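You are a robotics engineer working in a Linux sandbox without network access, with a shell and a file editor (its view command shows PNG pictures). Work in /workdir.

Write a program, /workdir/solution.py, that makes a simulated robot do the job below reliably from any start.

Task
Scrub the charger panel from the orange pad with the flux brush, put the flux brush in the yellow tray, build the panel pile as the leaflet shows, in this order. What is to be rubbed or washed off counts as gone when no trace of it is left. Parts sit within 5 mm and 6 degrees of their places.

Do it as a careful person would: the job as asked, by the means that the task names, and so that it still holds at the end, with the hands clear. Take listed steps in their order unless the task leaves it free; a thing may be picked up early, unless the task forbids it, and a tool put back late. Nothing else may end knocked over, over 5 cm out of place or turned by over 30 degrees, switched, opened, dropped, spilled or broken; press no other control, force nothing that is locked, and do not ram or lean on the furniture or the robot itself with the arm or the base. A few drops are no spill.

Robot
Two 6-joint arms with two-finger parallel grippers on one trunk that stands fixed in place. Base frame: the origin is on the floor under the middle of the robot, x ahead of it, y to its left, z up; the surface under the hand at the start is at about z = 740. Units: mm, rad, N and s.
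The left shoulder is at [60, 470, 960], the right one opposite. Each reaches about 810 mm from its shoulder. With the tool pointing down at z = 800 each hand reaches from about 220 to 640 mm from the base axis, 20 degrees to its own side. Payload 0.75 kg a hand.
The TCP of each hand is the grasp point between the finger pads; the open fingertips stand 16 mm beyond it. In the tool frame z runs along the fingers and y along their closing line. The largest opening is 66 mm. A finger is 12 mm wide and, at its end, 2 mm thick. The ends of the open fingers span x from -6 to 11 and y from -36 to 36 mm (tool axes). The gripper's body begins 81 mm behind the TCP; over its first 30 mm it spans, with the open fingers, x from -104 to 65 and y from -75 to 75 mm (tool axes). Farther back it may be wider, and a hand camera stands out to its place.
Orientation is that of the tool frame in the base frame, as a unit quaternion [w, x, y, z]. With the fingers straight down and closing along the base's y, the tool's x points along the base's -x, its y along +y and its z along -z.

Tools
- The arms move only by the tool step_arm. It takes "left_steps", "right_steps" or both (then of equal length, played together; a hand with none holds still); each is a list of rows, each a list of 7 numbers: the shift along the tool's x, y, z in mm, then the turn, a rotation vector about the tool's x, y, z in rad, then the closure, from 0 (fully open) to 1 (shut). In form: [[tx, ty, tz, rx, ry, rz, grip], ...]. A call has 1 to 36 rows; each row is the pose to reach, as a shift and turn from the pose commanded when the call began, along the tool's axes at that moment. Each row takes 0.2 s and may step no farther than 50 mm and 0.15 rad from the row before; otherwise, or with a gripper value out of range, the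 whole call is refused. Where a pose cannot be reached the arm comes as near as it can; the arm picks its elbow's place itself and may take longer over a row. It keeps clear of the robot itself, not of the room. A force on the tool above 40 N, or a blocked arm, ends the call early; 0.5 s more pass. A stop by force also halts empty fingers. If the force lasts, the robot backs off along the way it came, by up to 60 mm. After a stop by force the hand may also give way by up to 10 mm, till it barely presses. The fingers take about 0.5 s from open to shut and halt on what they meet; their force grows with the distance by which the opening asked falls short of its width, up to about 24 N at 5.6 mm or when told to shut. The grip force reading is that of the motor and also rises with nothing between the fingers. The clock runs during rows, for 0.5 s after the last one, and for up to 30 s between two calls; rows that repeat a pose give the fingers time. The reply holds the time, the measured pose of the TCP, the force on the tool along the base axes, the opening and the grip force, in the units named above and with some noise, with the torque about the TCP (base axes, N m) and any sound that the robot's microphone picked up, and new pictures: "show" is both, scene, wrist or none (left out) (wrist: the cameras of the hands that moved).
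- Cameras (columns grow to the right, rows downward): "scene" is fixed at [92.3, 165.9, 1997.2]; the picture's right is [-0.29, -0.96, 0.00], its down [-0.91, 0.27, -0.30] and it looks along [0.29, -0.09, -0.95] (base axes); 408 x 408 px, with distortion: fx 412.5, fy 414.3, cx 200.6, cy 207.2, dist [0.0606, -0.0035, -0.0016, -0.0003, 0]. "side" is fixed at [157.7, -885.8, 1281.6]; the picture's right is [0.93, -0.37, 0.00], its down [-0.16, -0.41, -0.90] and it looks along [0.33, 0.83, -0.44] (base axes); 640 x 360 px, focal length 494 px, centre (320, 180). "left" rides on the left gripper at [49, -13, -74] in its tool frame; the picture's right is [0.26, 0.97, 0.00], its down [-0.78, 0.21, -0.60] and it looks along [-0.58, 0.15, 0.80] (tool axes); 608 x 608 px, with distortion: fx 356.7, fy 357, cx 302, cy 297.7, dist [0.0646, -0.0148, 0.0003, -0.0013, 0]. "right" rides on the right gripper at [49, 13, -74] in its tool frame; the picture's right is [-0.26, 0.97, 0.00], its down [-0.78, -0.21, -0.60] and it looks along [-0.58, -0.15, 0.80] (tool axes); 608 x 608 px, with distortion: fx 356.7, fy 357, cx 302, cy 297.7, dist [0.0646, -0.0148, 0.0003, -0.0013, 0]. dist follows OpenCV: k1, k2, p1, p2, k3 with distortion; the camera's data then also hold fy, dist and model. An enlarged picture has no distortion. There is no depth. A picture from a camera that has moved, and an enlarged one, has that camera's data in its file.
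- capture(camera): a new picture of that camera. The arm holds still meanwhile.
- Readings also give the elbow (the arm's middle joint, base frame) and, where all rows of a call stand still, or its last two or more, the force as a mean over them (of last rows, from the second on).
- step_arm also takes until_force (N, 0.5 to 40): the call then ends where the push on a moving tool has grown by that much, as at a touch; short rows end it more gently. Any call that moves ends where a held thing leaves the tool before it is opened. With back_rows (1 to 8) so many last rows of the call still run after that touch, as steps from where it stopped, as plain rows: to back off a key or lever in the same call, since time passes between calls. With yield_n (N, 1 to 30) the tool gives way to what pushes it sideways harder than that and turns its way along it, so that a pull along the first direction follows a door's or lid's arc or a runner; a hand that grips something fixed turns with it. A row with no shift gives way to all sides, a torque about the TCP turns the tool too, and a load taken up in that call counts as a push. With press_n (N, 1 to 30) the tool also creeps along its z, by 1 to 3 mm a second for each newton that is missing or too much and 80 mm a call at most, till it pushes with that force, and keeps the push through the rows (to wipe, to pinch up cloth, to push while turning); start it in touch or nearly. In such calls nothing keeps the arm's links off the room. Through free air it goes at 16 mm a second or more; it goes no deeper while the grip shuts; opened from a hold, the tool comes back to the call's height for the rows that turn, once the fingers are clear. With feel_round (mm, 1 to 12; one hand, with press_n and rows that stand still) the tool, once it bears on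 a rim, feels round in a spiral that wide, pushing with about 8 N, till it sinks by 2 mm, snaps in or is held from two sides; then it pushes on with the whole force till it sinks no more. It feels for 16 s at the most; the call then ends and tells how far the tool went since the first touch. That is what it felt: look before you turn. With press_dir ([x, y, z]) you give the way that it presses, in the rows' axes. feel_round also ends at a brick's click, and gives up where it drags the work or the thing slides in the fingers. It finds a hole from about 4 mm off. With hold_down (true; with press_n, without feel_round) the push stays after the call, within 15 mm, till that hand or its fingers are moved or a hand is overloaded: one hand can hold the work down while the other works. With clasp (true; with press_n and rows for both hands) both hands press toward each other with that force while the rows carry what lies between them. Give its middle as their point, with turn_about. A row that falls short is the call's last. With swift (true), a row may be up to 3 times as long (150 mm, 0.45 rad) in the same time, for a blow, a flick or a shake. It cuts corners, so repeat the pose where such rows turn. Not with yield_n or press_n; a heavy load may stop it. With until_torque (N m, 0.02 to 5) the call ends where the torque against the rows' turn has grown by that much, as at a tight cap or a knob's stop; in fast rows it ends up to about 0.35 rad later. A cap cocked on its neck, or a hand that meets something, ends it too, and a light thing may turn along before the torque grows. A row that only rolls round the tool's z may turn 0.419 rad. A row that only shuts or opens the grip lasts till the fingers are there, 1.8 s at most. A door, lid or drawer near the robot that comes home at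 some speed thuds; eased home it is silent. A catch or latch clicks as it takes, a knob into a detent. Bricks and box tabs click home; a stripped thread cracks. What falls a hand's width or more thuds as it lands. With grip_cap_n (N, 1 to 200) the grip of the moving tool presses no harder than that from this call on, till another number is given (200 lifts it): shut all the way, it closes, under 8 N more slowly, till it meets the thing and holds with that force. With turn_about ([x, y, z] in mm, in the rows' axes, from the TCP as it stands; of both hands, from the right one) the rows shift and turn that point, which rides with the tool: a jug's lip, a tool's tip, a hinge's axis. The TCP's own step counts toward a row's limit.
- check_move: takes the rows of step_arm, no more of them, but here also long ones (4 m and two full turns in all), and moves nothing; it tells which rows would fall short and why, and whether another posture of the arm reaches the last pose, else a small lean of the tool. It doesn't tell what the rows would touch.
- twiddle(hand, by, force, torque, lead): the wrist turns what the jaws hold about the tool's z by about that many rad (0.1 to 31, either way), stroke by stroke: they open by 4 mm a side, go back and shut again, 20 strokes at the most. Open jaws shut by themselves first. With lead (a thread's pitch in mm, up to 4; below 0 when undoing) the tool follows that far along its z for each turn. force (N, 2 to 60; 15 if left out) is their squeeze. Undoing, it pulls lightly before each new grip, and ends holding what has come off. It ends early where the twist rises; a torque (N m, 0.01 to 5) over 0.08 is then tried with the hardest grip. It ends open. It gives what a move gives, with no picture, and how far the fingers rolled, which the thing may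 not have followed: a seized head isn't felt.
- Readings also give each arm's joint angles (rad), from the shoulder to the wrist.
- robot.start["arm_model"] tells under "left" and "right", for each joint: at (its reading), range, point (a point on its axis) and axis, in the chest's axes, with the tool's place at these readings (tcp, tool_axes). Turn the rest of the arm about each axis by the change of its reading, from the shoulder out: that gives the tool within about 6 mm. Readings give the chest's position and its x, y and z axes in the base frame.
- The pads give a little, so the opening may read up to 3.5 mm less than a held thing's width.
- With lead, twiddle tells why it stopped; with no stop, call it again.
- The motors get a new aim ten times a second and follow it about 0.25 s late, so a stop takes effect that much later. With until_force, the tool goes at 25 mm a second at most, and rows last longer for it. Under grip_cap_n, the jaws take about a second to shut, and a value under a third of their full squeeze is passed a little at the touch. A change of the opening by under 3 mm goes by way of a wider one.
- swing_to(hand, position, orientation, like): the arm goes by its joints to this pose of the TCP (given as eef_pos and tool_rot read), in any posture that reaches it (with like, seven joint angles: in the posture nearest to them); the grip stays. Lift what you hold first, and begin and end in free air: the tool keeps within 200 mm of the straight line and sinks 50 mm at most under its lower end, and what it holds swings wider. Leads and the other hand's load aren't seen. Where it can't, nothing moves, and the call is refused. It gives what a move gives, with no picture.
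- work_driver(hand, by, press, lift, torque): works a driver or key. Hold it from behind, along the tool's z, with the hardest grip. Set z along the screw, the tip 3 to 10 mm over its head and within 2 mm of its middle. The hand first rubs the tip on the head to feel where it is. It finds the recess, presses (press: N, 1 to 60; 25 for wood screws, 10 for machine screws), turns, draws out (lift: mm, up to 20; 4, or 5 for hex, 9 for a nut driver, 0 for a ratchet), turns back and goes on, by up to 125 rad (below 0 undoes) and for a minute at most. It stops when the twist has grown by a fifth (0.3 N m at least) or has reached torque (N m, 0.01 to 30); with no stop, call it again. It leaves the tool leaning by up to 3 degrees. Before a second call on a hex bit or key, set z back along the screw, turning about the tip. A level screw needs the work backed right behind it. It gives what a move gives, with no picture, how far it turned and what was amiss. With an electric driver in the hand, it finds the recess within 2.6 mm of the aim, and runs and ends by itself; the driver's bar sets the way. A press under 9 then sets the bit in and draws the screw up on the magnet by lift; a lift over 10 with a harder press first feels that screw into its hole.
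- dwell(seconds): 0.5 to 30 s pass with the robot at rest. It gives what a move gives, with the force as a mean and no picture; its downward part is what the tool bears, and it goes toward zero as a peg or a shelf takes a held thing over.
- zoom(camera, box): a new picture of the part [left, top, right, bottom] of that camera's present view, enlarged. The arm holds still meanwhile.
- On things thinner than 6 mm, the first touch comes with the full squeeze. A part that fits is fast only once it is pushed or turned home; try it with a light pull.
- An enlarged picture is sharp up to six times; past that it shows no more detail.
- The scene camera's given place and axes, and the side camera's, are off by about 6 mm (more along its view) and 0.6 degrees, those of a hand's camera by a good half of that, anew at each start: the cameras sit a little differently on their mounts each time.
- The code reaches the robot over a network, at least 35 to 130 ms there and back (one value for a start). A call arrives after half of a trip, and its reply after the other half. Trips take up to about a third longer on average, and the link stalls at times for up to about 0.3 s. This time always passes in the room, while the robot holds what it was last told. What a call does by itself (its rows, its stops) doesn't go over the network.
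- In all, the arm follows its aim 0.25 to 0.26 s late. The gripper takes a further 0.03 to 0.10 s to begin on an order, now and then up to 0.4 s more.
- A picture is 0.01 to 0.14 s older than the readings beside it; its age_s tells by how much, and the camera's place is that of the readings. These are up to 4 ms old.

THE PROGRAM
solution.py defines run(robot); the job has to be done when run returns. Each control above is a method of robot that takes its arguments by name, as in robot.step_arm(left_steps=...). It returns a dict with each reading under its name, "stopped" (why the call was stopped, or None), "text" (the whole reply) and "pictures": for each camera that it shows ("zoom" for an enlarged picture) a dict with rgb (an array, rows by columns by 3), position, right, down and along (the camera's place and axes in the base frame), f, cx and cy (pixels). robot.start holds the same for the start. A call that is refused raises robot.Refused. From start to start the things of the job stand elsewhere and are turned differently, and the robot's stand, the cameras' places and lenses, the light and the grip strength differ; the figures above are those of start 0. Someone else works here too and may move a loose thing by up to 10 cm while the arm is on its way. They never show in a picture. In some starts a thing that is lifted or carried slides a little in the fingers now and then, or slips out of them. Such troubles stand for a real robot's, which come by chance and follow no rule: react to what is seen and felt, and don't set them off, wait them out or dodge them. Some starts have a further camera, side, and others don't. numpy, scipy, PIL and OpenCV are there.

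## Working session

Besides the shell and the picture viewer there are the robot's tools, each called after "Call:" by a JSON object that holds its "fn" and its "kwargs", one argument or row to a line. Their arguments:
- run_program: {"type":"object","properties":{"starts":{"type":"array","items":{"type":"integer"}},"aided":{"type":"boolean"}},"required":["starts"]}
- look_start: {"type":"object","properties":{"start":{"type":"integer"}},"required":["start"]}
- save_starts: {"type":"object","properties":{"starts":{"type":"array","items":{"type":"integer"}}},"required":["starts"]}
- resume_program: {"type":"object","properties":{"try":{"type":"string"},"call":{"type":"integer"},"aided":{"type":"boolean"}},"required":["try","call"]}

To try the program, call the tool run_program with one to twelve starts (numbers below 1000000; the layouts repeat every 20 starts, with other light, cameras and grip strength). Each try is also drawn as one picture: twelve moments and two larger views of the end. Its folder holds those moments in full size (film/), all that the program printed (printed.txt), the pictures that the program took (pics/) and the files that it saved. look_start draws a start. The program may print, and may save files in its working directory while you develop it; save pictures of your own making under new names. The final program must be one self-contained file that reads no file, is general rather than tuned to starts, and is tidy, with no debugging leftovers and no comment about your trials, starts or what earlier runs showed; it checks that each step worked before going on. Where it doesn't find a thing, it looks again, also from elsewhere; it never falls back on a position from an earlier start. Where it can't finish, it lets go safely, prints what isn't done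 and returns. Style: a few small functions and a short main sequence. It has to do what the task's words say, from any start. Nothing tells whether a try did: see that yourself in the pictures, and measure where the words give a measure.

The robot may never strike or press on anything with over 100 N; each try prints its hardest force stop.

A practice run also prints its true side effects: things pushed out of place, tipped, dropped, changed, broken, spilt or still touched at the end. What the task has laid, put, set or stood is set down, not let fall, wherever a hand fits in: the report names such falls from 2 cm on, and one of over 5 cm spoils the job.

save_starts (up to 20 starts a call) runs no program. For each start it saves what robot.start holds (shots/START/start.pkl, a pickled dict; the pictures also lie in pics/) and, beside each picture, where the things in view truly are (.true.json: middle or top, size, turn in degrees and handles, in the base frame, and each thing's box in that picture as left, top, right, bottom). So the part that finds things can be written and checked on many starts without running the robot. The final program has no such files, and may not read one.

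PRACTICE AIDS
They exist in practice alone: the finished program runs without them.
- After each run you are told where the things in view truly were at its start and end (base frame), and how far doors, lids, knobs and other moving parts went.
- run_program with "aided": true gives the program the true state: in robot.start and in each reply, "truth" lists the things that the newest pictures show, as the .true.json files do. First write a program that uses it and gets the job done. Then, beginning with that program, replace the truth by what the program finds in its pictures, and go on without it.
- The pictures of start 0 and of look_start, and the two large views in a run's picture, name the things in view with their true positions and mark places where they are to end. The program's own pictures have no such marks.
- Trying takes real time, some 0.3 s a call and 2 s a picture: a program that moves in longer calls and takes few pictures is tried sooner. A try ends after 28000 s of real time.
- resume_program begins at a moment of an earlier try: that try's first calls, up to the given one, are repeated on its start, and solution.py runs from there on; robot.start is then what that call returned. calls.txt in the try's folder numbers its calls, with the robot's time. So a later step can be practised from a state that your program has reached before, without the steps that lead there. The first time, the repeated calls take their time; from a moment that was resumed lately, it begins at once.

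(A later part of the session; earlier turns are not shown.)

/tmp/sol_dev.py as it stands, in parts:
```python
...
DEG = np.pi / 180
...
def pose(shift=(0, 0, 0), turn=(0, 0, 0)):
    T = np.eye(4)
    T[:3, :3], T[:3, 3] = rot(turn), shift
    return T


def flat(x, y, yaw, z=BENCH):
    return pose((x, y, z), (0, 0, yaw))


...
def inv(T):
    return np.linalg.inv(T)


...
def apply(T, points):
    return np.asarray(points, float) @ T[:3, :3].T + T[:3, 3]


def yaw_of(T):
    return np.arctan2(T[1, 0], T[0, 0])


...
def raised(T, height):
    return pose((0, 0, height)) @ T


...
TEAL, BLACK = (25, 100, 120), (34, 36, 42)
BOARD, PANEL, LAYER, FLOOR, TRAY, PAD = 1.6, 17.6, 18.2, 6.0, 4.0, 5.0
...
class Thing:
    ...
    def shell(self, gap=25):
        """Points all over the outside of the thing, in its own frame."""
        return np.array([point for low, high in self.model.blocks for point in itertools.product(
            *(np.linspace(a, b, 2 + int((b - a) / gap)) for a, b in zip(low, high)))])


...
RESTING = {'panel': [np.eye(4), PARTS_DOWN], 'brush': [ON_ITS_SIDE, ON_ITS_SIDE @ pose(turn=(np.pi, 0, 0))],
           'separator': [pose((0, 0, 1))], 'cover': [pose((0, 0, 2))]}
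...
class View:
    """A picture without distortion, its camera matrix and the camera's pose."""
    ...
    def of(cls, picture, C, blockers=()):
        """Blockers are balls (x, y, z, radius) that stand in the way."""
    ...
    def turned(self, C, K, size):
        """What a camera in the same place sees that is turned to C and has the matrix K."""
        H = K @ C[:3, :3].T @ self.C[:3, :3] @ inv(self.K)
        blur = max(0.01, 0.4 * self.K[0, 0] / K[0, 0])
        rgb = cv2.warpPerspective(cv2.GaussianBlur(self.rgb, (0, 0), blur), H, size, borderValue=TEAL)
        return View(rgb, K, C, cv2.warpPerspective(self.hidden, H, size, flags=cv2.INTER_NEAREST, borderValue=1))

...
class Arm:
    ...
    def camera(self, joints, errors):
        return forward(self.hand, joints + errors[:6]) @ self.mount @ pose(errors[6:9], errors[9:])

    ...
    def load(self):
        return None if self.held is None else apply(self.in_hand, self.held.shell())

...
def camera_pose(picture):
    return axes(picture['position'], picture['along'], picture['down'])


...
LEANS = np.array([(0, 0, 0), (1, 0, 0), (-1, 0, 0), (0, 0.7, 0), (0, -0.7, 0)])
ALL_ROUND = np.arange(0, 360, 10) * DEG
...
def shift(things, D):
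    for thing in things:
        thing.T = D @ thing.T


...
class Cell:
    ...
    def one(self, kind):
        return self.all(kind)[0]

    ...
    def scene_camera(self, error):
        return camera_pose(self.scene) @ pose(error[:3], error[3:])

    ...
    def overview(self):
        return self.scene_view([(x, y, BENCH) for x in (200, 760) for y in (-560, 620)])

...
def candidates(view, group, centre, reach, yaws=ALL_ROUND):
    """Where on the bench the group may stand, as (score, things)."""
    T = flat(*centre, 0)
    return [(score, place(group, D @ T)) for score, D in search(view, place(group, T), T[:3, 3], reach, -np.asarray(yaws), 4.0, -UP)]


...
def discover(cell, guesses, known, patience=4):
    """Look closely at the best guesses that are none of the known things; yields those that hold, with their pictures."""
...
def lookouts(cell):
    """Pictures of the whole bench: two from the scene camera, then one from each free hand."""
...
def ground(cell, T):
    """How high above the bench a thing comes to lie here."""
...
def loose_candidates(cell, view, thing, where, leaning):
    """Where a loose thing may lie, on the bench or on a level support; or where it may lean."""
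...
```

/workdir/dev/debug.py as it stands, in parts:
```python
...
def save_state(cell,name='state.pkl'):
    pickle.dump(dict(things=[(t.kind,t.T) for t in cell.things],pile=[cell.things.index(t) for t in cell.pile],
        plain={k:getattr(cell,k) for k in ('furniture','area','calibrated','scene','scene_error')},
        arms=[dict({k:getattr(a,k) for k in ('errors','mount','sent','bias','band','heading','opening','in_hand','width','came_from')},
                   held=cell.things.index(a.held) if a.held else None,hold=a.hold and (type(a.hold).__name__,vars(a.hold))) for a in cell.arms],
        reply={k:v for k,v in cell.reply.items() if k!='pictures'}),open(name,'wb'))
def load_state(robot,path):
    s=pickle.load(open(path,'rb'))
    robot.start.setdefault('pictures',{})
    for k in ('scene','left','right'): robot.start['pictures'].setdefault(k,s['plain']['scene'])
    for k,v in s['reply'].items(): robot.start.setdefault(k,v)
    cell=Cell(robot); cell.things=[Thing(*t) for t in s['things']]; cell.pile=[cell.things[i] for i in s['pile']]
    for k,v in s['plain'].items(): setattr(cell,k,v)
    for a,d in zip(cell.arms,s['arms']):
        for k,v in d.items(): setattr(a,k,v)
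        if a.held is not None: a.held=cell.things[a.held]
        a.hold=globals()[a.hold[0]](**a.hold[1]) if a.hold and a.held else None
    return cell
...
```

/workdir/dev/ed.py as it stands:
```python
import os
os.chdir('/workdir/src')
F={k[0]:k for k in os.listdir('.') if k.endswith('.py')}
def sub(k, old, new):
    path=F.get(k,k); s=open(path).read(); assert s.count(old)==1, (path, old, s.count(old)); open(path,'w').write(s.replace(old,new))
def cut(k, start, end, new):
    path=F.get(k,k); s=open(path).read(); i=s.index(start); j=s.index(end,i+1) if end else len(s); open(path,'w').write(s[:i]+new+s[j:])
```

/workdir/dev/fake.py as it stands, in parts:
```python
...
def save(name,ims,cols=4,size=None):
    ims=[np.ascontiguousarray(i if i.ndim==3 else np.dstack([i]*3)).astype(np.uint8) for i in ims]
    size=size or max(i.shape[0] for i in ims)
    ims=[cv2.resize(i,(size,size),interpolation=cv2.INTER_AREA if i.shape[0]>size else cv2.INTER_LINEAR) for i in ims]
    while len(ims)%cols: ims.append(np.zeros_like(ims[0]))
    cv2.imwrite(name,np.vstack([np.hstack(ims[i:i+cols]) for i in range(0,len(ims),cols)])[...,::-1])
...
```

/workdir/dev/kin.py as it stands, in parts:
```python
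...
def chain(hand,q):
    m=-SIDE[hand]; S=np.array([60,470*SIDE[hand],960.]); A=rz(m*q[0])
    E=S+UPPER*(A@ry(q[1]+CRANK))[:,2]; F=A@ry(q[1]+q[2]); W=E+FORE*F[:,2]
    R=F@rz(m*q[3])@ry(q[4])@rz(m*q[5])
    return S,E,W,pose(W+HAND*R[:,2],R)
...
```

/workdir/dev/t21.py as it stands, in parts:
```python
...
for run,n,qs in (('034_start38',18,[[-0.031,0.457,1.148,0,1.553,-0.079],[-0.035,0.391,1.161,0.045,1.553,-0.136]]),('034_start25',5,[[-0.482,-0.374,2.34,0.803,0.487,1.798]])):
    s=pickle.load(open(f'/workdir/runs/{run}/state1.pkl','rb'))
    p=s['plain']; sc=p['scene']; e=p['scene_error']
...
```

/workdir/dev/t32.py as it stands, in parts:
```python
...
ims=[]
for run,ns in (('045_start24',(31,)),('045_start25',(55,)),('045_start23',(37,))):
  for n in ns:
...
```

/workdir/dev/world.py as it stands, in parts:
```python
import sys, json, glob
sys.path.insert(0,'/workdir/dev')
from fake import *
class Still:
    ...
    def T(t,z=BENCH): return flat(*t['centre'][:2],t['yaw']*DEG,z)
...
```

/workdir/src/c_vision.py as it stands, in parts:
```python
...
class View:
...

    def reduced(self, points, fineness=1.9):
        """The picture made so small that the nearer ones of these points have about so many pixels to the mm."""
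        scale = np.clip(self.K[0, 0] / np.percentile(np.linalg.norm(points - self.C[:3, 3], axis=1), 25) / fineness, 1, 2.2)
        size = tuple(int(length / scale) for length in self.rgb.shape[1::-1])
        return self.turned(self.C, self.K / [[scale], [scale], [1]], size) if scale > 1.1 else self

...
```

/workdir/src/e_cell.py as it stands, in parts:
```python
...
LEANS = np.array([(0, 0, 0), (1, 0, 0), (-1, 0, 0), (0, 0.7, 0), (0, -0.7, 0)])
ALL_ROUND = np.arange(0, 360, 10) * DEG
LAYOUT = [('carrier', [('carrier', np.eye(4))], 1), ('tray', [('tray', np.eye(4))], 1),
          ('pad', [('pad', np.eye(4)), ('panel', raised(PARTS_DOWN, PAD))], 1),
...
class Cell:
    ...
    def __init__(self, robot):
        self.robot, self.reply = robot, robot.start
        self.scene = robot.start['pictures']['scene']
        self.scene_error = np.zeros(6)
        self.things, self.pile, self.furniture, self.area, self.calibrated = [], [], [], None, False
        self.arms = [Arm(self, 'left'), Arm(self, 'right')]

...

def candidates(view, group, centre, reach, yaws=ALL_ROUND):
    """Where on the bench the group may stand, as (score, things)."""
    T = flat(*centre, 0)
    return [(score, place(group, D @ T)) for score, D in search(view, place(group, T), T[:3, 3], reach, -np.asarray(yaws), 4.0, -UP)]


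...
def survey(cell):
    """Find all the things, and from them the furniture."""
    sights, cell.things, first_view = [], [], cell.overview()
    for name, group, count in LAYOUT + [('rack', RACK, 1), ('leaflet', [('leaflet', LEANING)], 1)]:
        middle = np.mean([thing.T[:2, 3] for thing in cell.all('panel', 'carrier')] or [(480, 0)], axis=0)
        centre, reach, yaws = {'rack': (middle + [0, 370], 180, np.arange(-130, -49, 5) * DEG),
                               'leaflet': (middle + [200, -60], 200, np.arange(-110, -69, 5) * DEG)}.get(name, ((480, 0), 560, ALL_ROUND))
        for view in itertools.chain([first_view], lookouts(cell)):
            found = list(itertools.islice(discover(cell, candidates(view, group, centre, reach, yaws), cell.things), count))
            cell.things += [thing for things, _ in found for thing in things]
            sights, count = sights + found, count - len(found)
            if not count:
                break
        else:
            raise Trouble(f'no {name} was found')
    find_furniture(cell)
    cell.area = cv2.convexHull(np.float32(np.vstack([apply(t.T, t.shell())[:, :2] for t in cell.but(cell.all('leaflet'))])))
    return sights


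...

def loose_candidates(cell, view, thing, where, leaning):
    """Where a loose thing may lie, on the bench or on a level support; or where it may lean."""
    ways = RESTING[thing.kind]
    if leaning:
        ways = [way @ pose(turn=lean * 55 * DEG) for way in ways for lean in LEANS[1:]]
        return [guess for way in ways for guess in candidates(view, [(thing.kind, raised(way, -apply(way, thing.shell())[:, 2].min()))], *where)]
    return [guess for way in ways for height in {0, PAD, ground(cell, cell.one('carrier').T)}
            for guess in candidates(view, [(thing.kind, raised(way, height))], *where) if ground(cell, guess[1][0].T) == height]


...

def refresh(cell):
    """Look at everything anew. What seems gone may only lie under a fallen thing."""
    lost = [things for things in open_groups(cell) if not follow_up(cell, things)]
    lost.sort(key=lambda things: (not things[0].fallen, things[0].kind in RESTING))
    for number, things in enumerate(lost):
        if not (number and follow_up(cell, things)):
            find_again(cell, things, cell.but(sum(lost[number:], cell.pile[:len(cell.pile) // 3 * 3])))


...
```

View /tmp/a.png

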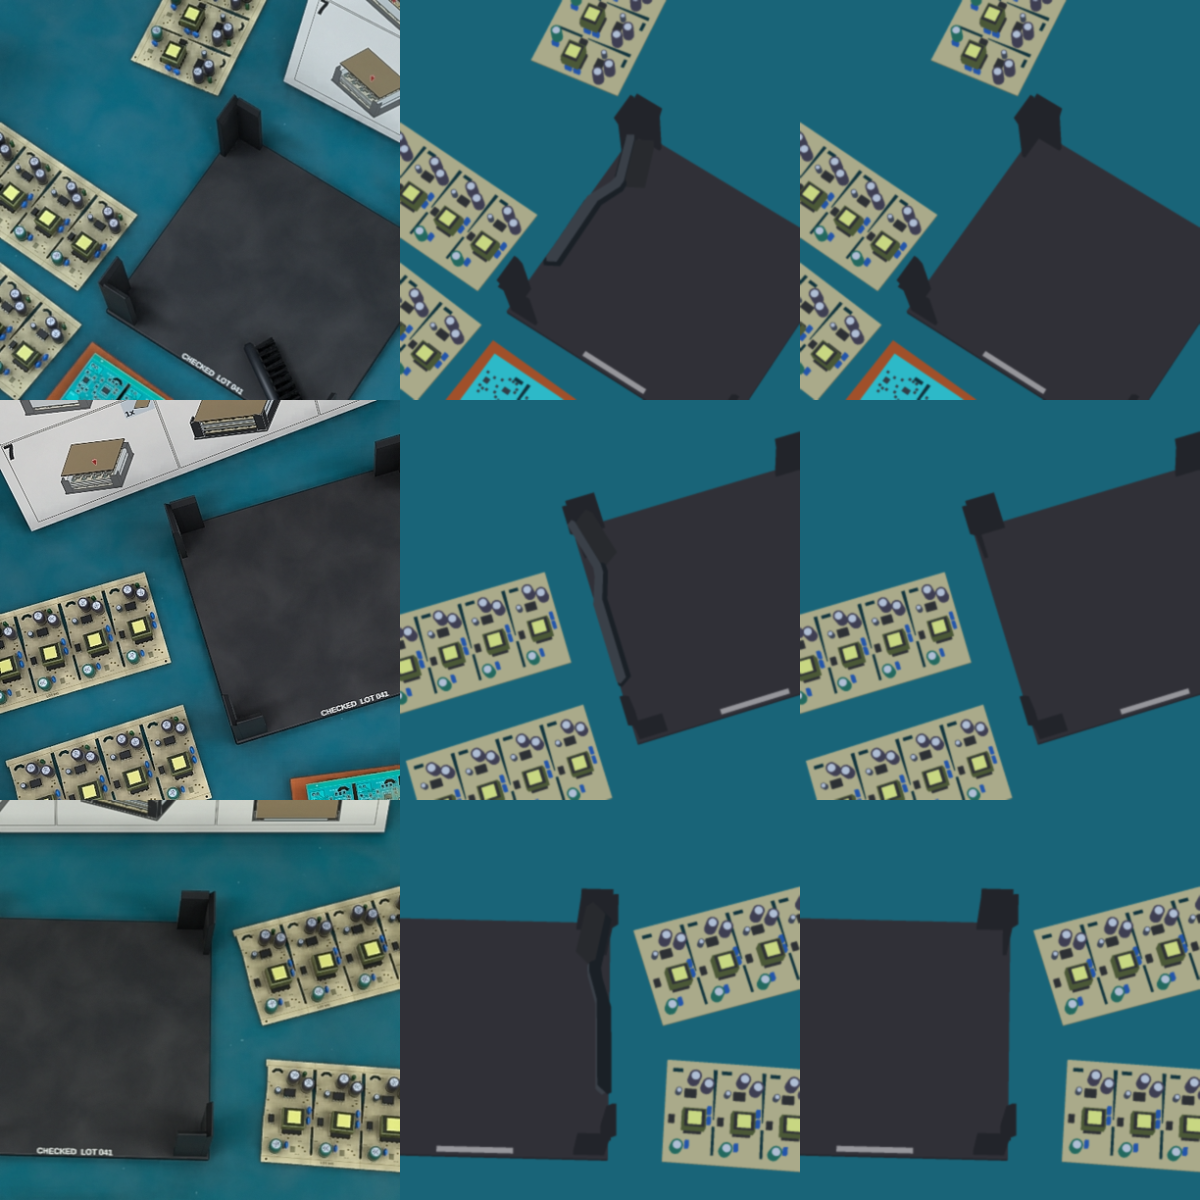

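```bash
cd /workdir/dev; cat > /tmp/e6.py <<'EOF'
import sys; sys.path.insert(0,'/workdir/dev')
from ed import *
sub('c','''    def reduced(self''','''    def changed_since(self, before):
        """The picture with all hidden that looks as it did in an earlier one of the same fixed camera."""
        old = replace(before, C=self.C).turned(self.C, self.K, self.rgb.shape[1::-1])
        change = np.abs(cv2.GaussianBlur(np.float32(self.rgb) - old.rgb, (0, 0), 1)).max(-1)
        return replace(self, hidden=self.hidden | (change < 14))

    def reduced(self''')
sub('e',"self.area, self.calibrated = [], [], [], None, False","self.area, self.first_view, self.calibrated = [], [], [], None, None, False")
sub('e',"sights, cell.things, first_view = [], [], cell.overview()","sights, cell.things, cell.first_view = [], [], cell.overview()")
sub('e',"itertools.chain([first_view], lookouts","itertools.chain([cell.first_view], lookouts")
cut('e',"def loose_candidates","def refresh",'''def loose_candidates(cell, view, thing, leans):
    """Where a loose thing may lie, on the bench or on a level support, or lean in one of these ways."""
    level_ways = [(raised(way, height), height) for way in RESTING[thing.kind] for height in {0, PAD, ground(cell, cell.one('carrier').T)}]
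    leaning = [way @ pose(turn=lean * 55 * DEG) for way in RESTING[thing.kind] for lean in leans]
    ways = level_ways + [(raised(way, -apply(way, thing.shell())[:, 2].min()), None) for way in leaning]
    return [(score, things) for way, height in ways for score, things in candidates(view, [(thing.kind, way)], *EVERYWHERE)
            if height in (None, ground(cell, things[0].T))]


def find_again(cell, things, known):
    """Search for things that were moved or have fallen: first where it is likeliest, then at large, then from the hands."""
    first, yaw = things[0], yaw_of(things[0].T)
    group = [(thing.kind, inv(flat(*first.T[:2, 3], yaw)) @ thing.T) for thing in things]
    for attempt, view in enumerate(lookouts(cell)):
        if first.kind in RESTING:
            guesses = loose_candidates(cell, view if attempt else view.changed_since(cell.first_view), first, LEANS[1:] if attempt == 1 else [])
        else:
            guesses = candidates(view, group, *(EVERYWHERE if attempt else (first.T[:2, 3], 130, yaw + np.arange(-30, 31, 5) * DEG)))
        for found, _ in discover(cell, guesses, known):
            first.fallen = found[0].fallen
            return shift(things, found[0].T @ inv(first.T))
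    print(f'The {first.kind} was not found again.')


''')
sub('e',"ALL_ROUND = np.arange(0, 360, 10) * DEG\n","EVERYWHERE = (480, 0), 560, np.arange(0, 360, 10) * DEG\n")
sub('e',"def candidates(view, group, centre, reach, yaws=ALL_ROUND):","def candidates(view, group, centre, reach, yaws):")
sub('e',".get(name, ((480, 0), 560, ALL_ROUND))",".get(name, EVERYWHERE)")
sub('/workdir/dev/debug.py',"'scene','scene_error')},","'scene','scene_error')},first=cell.first_view and vars(cell.first_view),")
sub('/workdir/dev/debug.py',"    for k,v in s['plain'].items(): setattr(cell,k,v)\n","    for k,v in s['plain'].items(): setattr(cell,k,v)\n    cell.first_view=View(**s['first']) if s.get('first') else first_of(path,cell)\n")
sub('/workdir/dev/debug.py',"def load_state","""def first_of(path,cell):
    import glob,json,os
    f=sorted(glob.glob(os.path.dirname(path)+'/pics/*_zoom.json'))[0]; d=json.load(open(f)); d['rgb']=cv2.imread(f[:-4]+'png')[...,::-1].copy()
    return View.of(d,camera_pose(cell.scene))
def load_state""")
EOF
python /tmp/e6.py; cd ..; cat runs/045_start25/pics/083_zoom.json; echo; cat > dev/t33.py <<'EOF'
import sys,time,glob,json; sys.path.insert(0,'/workdir/dev')
from world import *
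ims=[]
for run,n in (('045_start24',4),('045_start25',5),('045_start23',3)):
    cell=load_state(Still(n),f'/workdir/runs/{run}/state1.pkl')
    views=[]
    for f in sorted(glob.glob(f'/workdir/runs/{run}/pics/*_zoom.json')):
        d=json.load(open(f))
        if d['f']<600:
            d['rgb']=cv2.imread(f[:-4]+'png')[...,::-1].copy(); views.append(View.of(d,cell.scene_camera(cell.scene_error)))
    print(run,len(views))
    v=views[-1] if n!=3 else views[1]; ch=v.changed_since(cell.first_view)
    ims+=[v.rgb,np.where(ch.hidden[...,None]>0,np.uint8(TEAL),ch.rgb)]
    t=time.time(); g=sorted(loose_candidates(cell,ch,cell.one('brush'),[]),key=lambda g:-g[0])
    for s,th in g[:5]: print('  ',round(s,2),th[0].T[:3,3].round(),round(yaw_of(th[0].T)/DEG),th[0].T[2,2])
    print(time.time()-t)
save('/tmp/a.png',ims,cols=2,size=500)
EOF
python dev/t33.py
```

```text
{"position": [179.5, 199.7, 1932.2], "right": [-0.3582, -0.9336, 0.0], "down": [-0.9173, 0.3519, -0.1865], "along": [0.1741, -0.0668, -0.9825], "f": 1333.6, "cx": 241.0, "cy": 341.3, "age_s": 0.108}
045_start24 7
   0.66 [308. -96. 747.] 60 1.0
   0.66 [ 220. -332.  747.] -100 0.9999999999999998
   0.61 [392.  -8. 753.] -110 0.9999999999999999
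   0.59 [384.   0. 753.] -100 0.9999999999999998
   0.57 [400. -16. 753.] -120 1.0
6.708189964294434
045_start25 7
   0.55 [ 264. -160.  747.] 20 -1.0
   0.54 [ 172. -224.  747.] 50 1.0
   0.52 [ 160. -220.  747.] 40 1.0
   0.52 [ 156. -208.  747.] 30 1.0
   0.51 [ 180. -228.  747.] 60 1.0
6.992478132247925
045_start23 7
   0.62 [ 56. 324. 747.] -110 0.9999999999999999
   0.58 [ 28. 216. 747.] 80 -1.0
   0.57 [ 64. 316. 747.] -120 1.0
   0.56 [ 48. 328. 747.] -100 0.9999999999999998
   0.56 [-20. 232. 747.] 70 1.0
6.614816188812256
```

View /tmp/a.png

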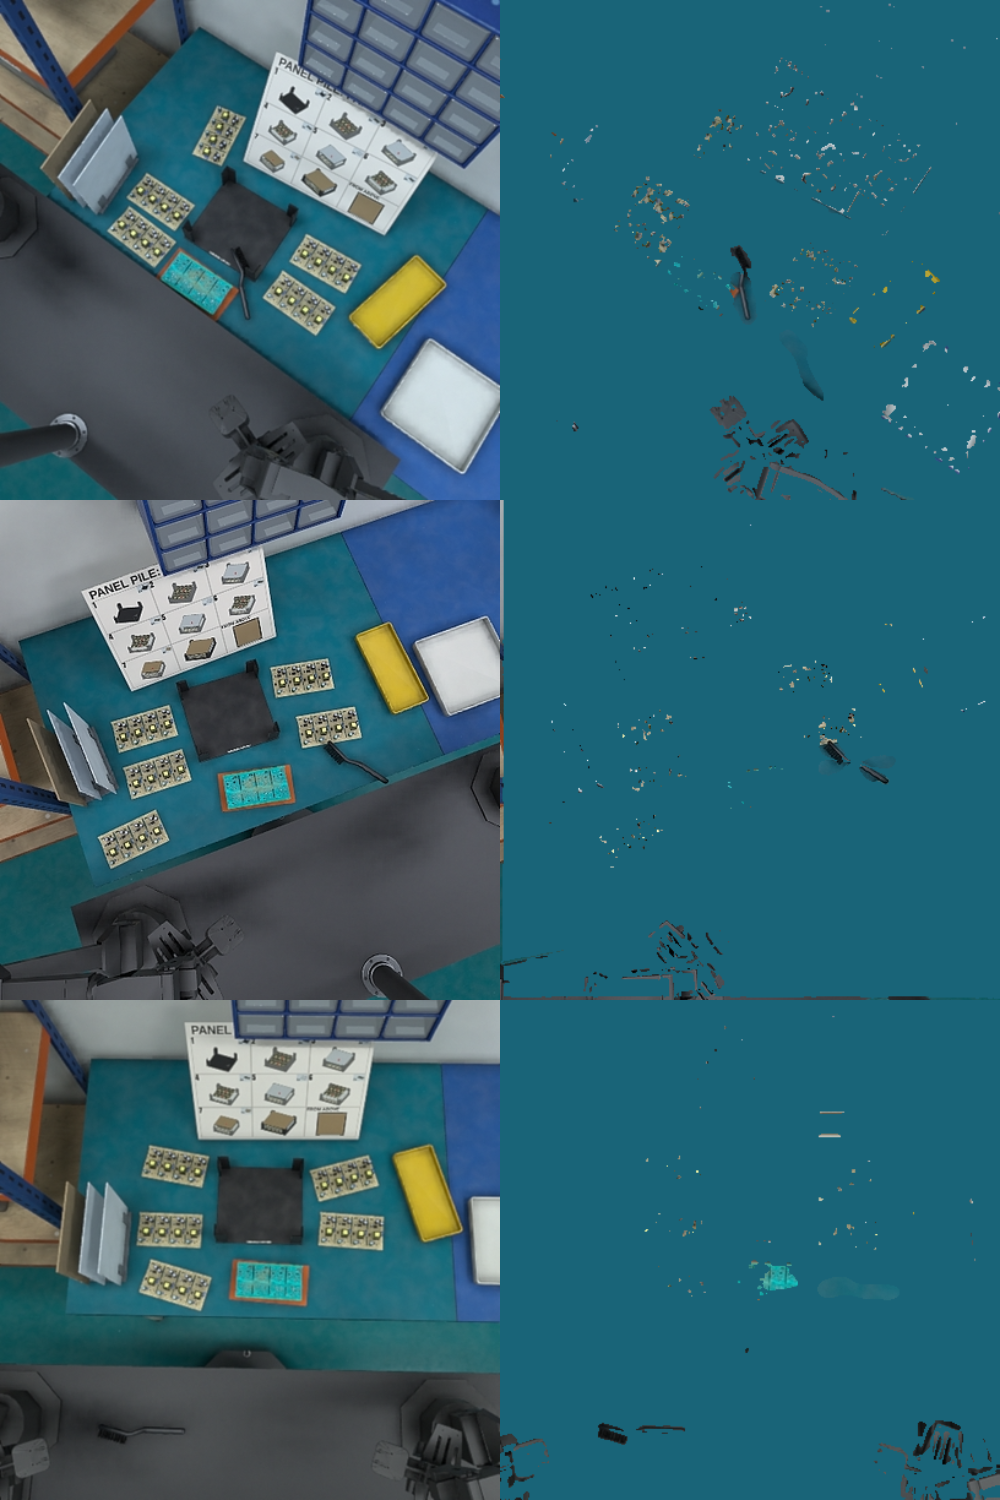

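```bash
cd /workdir && wc -l src/*.py && cat build.sh && cat dev/debug.py && cat dev/drops.py && cat dev/drill.sh && ls keep dev
```

```text
   72 src/a_base.py
  166 src/b_models.py
  216 src/c_vision.py
  282 src/d_arm.py
  396 src/e_cell.py
  253 src/f_panels.py
  192 src/g_plates.py
  202 src/h_brush.py
  156 src/i_pile.py
   91 src/j_main.py
 2026 total
#!/bin/sh
# build.sh [extra.py]: join src/*.py (and an experiment) into solution.py
cd /workdir; cat src/[a-z]_*.py $1 > solution.py


import pickle, time, traceback
np.set_printoptions(precision=2, suppress=True, linewidth=170)
def truth_errors(cell, truth):
    names={'panel':'charger panel','carrier':'panel carrier','brush':'flux brush','tray':'yellow tray','pad':'orange pad','holder':'sheet holder','separator':'separator sheet','cover':'cardboard cover','leaflet':'leaflet'}
    out=[]
    for t in cell.things:
        c=[u for u in truth if u['name']==names[t.kind] and 'centre' in u]
        if c:
            u=min(c,key=lambda u:np.linalg.norm(u['centre'][:2]-t.T[:2,3]))
            out.append(f"{t.kind[:4]} {np.round(t.T[:2,3]-u['centre'][:2],1)} {(yaw_of(t.T)/DEG-u['yaw']+180)%360-180:.1f}")
    print('; '.join(out))
def save_state(cell,name='state.pkl'):
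    pickle.dump(dict(things=[(t.kind,t.T) for t in cell.things],pile=[cell.things.index(t) for t in cell.pile],
        plain={k:getattr(cell,k) for k in ('furniture','area','calibrated','scene','scene_error')},first=cell.first_view and vars(cell.first_view),
        arms=[dict({k:getattr(a,k) for k in ('errors','mount','sent','bias','band','heading','opening','in_hand','width','came_from')},
                   held=cell.things.index(a.held) if a.held else None,hold=a.hold and (type(a.hold).__name__,vars(a.hold))) for a in cell.arms],
        reply={k:v for k,v in cell.reply.items() if k!='pictures'}),open(name,'wb'))
def first_of(path,cell):
    import glob,json,os
    f=sorted(glob.glob(os.path.dirname(path)+'/pics/*_zoom.json'))[0]; d=json.load(open(f)); d['rgb']=cv2.imread(f[:-4]+'png')[...,::-1].copy()
    return View.of(d,camera_pose(cell.scene))
def load_state(robot,path):
    s=pickle.load(open(path,'rb'))
    robot.start.setdefault('pictures',{})
    for k in ('scene','left','right'): robot.start['pictures'].setdefault(k,s['plain']['scene'])
    for k,v in s['reply'].items(): robot.start.setdefault(k,v)
    cell=Cell(robot); cell.things=[Thing(*t) for t in s['things']]; cell.pile=[cell.things[i] for i in s['pile']]
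    for k,v in s['plain'].items(): setattr(cell,k,v)
    cell.first_view=View(**s['first']) if s.get('first') else first_of(path,cell)
    for a,d in zip(cell.arms,s['arms']):
        for k,v in d.items(): setattr(a,k,v)
        if a.held is not None: a.held=cell.things[a.held]
        a.hold=globals()[a.hold[0]](**a.hold[1]) if a.hold and a.held else None
    return cell
SHOT=[0]
def overlay(view,things):
    drawn,owner=draw(view,things); im=view.rgb.copy()
    e=cv2.Canny(drawn,60,120)>0; im[e]=(im[e]*0.4+np.array([255,0,255])*0.6); return im
def DEBUG(view,thing,found):
    cell=LAST['cell']
    SHOT[0]+=1
    T=found.D@thing.T; d=np.r_[T[:3,3]-thing.T[:3,3],twist(found.D)[3:]/DEG]
    print(f'look {SHOT[0]} {thing.kind} {found.good}/{found.visible}',d.round(1))
    cv2.imwrite(f'look{SHOT[0]:03d}.jpg',overlay(view,moved([thing],found.D))[...,::-1])
    pickle.dump((view.rgb,view.K,view.C,view.hidden,thing.kind,thing.T,[(t.kind,t.T) for t in cell.things if t is not thing]),open(f'look{SHOT[0]:03d}.pkl','wb'))
def NOTE(text,arm,T):
    print(text,f't={arm.cell.reply["time"]:.0f}','off',np.r_[arm.tool[:3,3]-T[:3,3],twist(arm.tool@inv(T))[3:]/DEG].round(1),'F',arm.reading('force'))
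def TRUTH(reply,*names):
    for t in reply.get('truth',[]):
        if 'centre' in t and any(n in t['name'] for n in names): print('   true',t['name'],t['centre'],t['yaw'],t['tilt'],t['foot_top_z'])
def LOG(arm,q,off):
    print('  err',((arm.q-q)*1000).round(1),'cmd-read',((arm.sent-arm.read_joints()+sag(arm.q))*1000).round(1),'head',arm.heading.astype(int),np.linalg.norm(off[:3]).round(1))
def SNAP(cell,arm):
    SHOT[0]+=1
    r=cell.call('capture',camera=arm.hand); cv2.imwrite(f'look{SHOT[0]:03d}.jpg',r['pictures'][arm.hand]['rgb'][...,::-1]); print('snap',SHOT[0])
LAST={}
_call=Cell.call
def _spy(cell,name,**k):
    LAST['cell']=cell; r=_call(cell,name,**k); LAST['n']=LAST.get('n',0)+1
    if 'time' in r and name!='zoom':
        h='left' if 'left_steps' in k or k.get('hand',k.get('camera'))=='left' else 'right'
        extra=[l for l in r.get('text','').split('\n') if not l.startswith(('left_','right_','time','chest','left joints','right joints'))]
        open('log.txt','a').write(f"{r['time']} {name} {h} n={len(k.get(h+'_steps',[]))} pos={r[h+'_eef_pos']} q={r[h+'_joint angles']} F={r[h+'_force']} w={r[h+'_grip_width']} {extra}\n")
    if 'truth' in r: LAST['truth']=r['truth']
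    if r.get('sound') or 'thud' in r.get('text','') : print('SOUND',r.get('sound'),r['text'][-200:])
    return r
Cell.call=_spy
def TRUE(cell):
    ts=[t for t in LAST.get('truth',[]) if 'centre' in t]
    c=[t for t in ts if t['name']=='panel carrier']
    if not c: return
    C=flat(*c[0]['centre'][:2],c[0]['yaw']*DEG)
    print('   TRUE carrier',c[0]['centre'],c[0]['yaw'],[(t['name'][:4],apply(inv(C),t['centre']).round(1).tolist(),round(t['yaw']-c[0]['yaw'],1),t['tilt']) for t in ts if t is not c[0] and np.linalg.norm(np.subtract(t['centre'],c[0]['centre'])[:2])<130])
def SAY(*a): print(*a)
def STEP(cell,number):
    print(f'===== step {number} t={cell.reply["time"]} calls={LAST.get("n",0)} cpu={time.process_time():.0f} wall={time.strftime("%H:%M:%S")}'); save_state(cell,f'state{number}.pkl')
import random
_travel,_find_again=Arm.travel,find_again
DROPS=[0]
class Enough(Exception): pass
def travel(arm,goal,within=None,opening=None):
    if arm.held and arm.held.kind in KINDS and holding(arm) and ARMED[0] and random.random()<CHANCE:
        if DROPS[0]>=MOST[0]: raise Enough()
        path=arm.route(goal if goal.ndim==1 else inverse(arm.hand,goal,SLACK))
        arm.follow(path[:max(1,int(len(path)*random.uniform(*SPAN)))]); where=arm.held.T[:3,3].round()
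        arm.grip(min(WIDE,arm.width+14)); arm.grip(0); DROPS[0]+=1
        print('DROP',DROPS[0],arm.held.kind,where,'t',arm.cell.reply['time'])
        raise Trouble('dropped on purpose')
    return _travel(arm,goal,within,opening)
Arm.travel=travel
ARMED=[True]
_put_down=put_down
def put_down(cell,arm):
    ARMED[0]=False
    try: _put_down(cell,arm)
    finally: ARMED[0]=True
def find_again(cell,things,known):
    _find_again(cell,things,known); t=things[0]
    ts=[u for u in LAST.get('truth',[]) if 'centre' in u and t.kind in u['name']]
    mid=apply(t.T,np.mean([t.shell().min(0),t.shell().max(0)],0))
    u=min(ts,key=lambda u:np.linalg.norm(u['centre']-mid),default=None)
    print('FOUND',t.kind,'fallen' if t.fallen else 'flat',mid.round(1),round(np.arccos(t.T[2,2])/DEG),'true',u and (u['centre'],u['tilt']),'look',SHOT[0])
def drill(robot,parts):
    cell=Cell(robot); random.seed(int(robot.start['left_eef_pos'][0]*10)); number=0
    for steps,most in parts:
        MOST[0]=most
        try:
            for step in steps:
                STEP(cell,number); number+=1
                while True:
                    before=DROPS[0]
                    if persist(cell,step,3): break
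                    if DROPS[0]==before: return print('Not done: STUCK')
        except Enough:
            print('Stopped on purpose.'); ARMED[0]=False
            if cell.busy_arm() and cell.busy_arm().held.kind=='brush': persist(cell,put_brush_away)
            ARMED[0]=True
MOST=[0]
#!/bin/sh
for d in /workdir/runs/$1_start*; do echo "--- $d"; grep -E "^(DROP|FOUND|Trouble|Not done|The |next|Stopped|brush|Traceback|[A-Za-z]*Error)" $d/printed.txt | grep -v "dropped on purpose\|brush me" | sed 's/  */ /g' | cut -c1-110 | head -${2:-60}; done
dev:
__pycache__
brief.sh
cal_s0.py
debug.py
dirt.py
drill.sh
drops.py
ed.py
fake.py
kin.py
panelfit.pkl
t1.py
t10.py
t11.py
t12.py
t13.py
t14.py
t15.py
t16.py
t17.py
t18.py
t19.py
t2.py
t20.py
t21.py
t22.py
t23.py
t24.py
t25.py
t26.py
t27.py
t28.py
t29.py
t3.py
t30.py
t31.py
t32.py
t33.py
t4.py
t5.py
t6.py
t7.py
t8.py
t9.py
util.py
vis0.py
world.py
x1.py
x2.py
x3.py
x4.py
x5.py
x6.py
x7.py
x8.py

keep:
src_043
```

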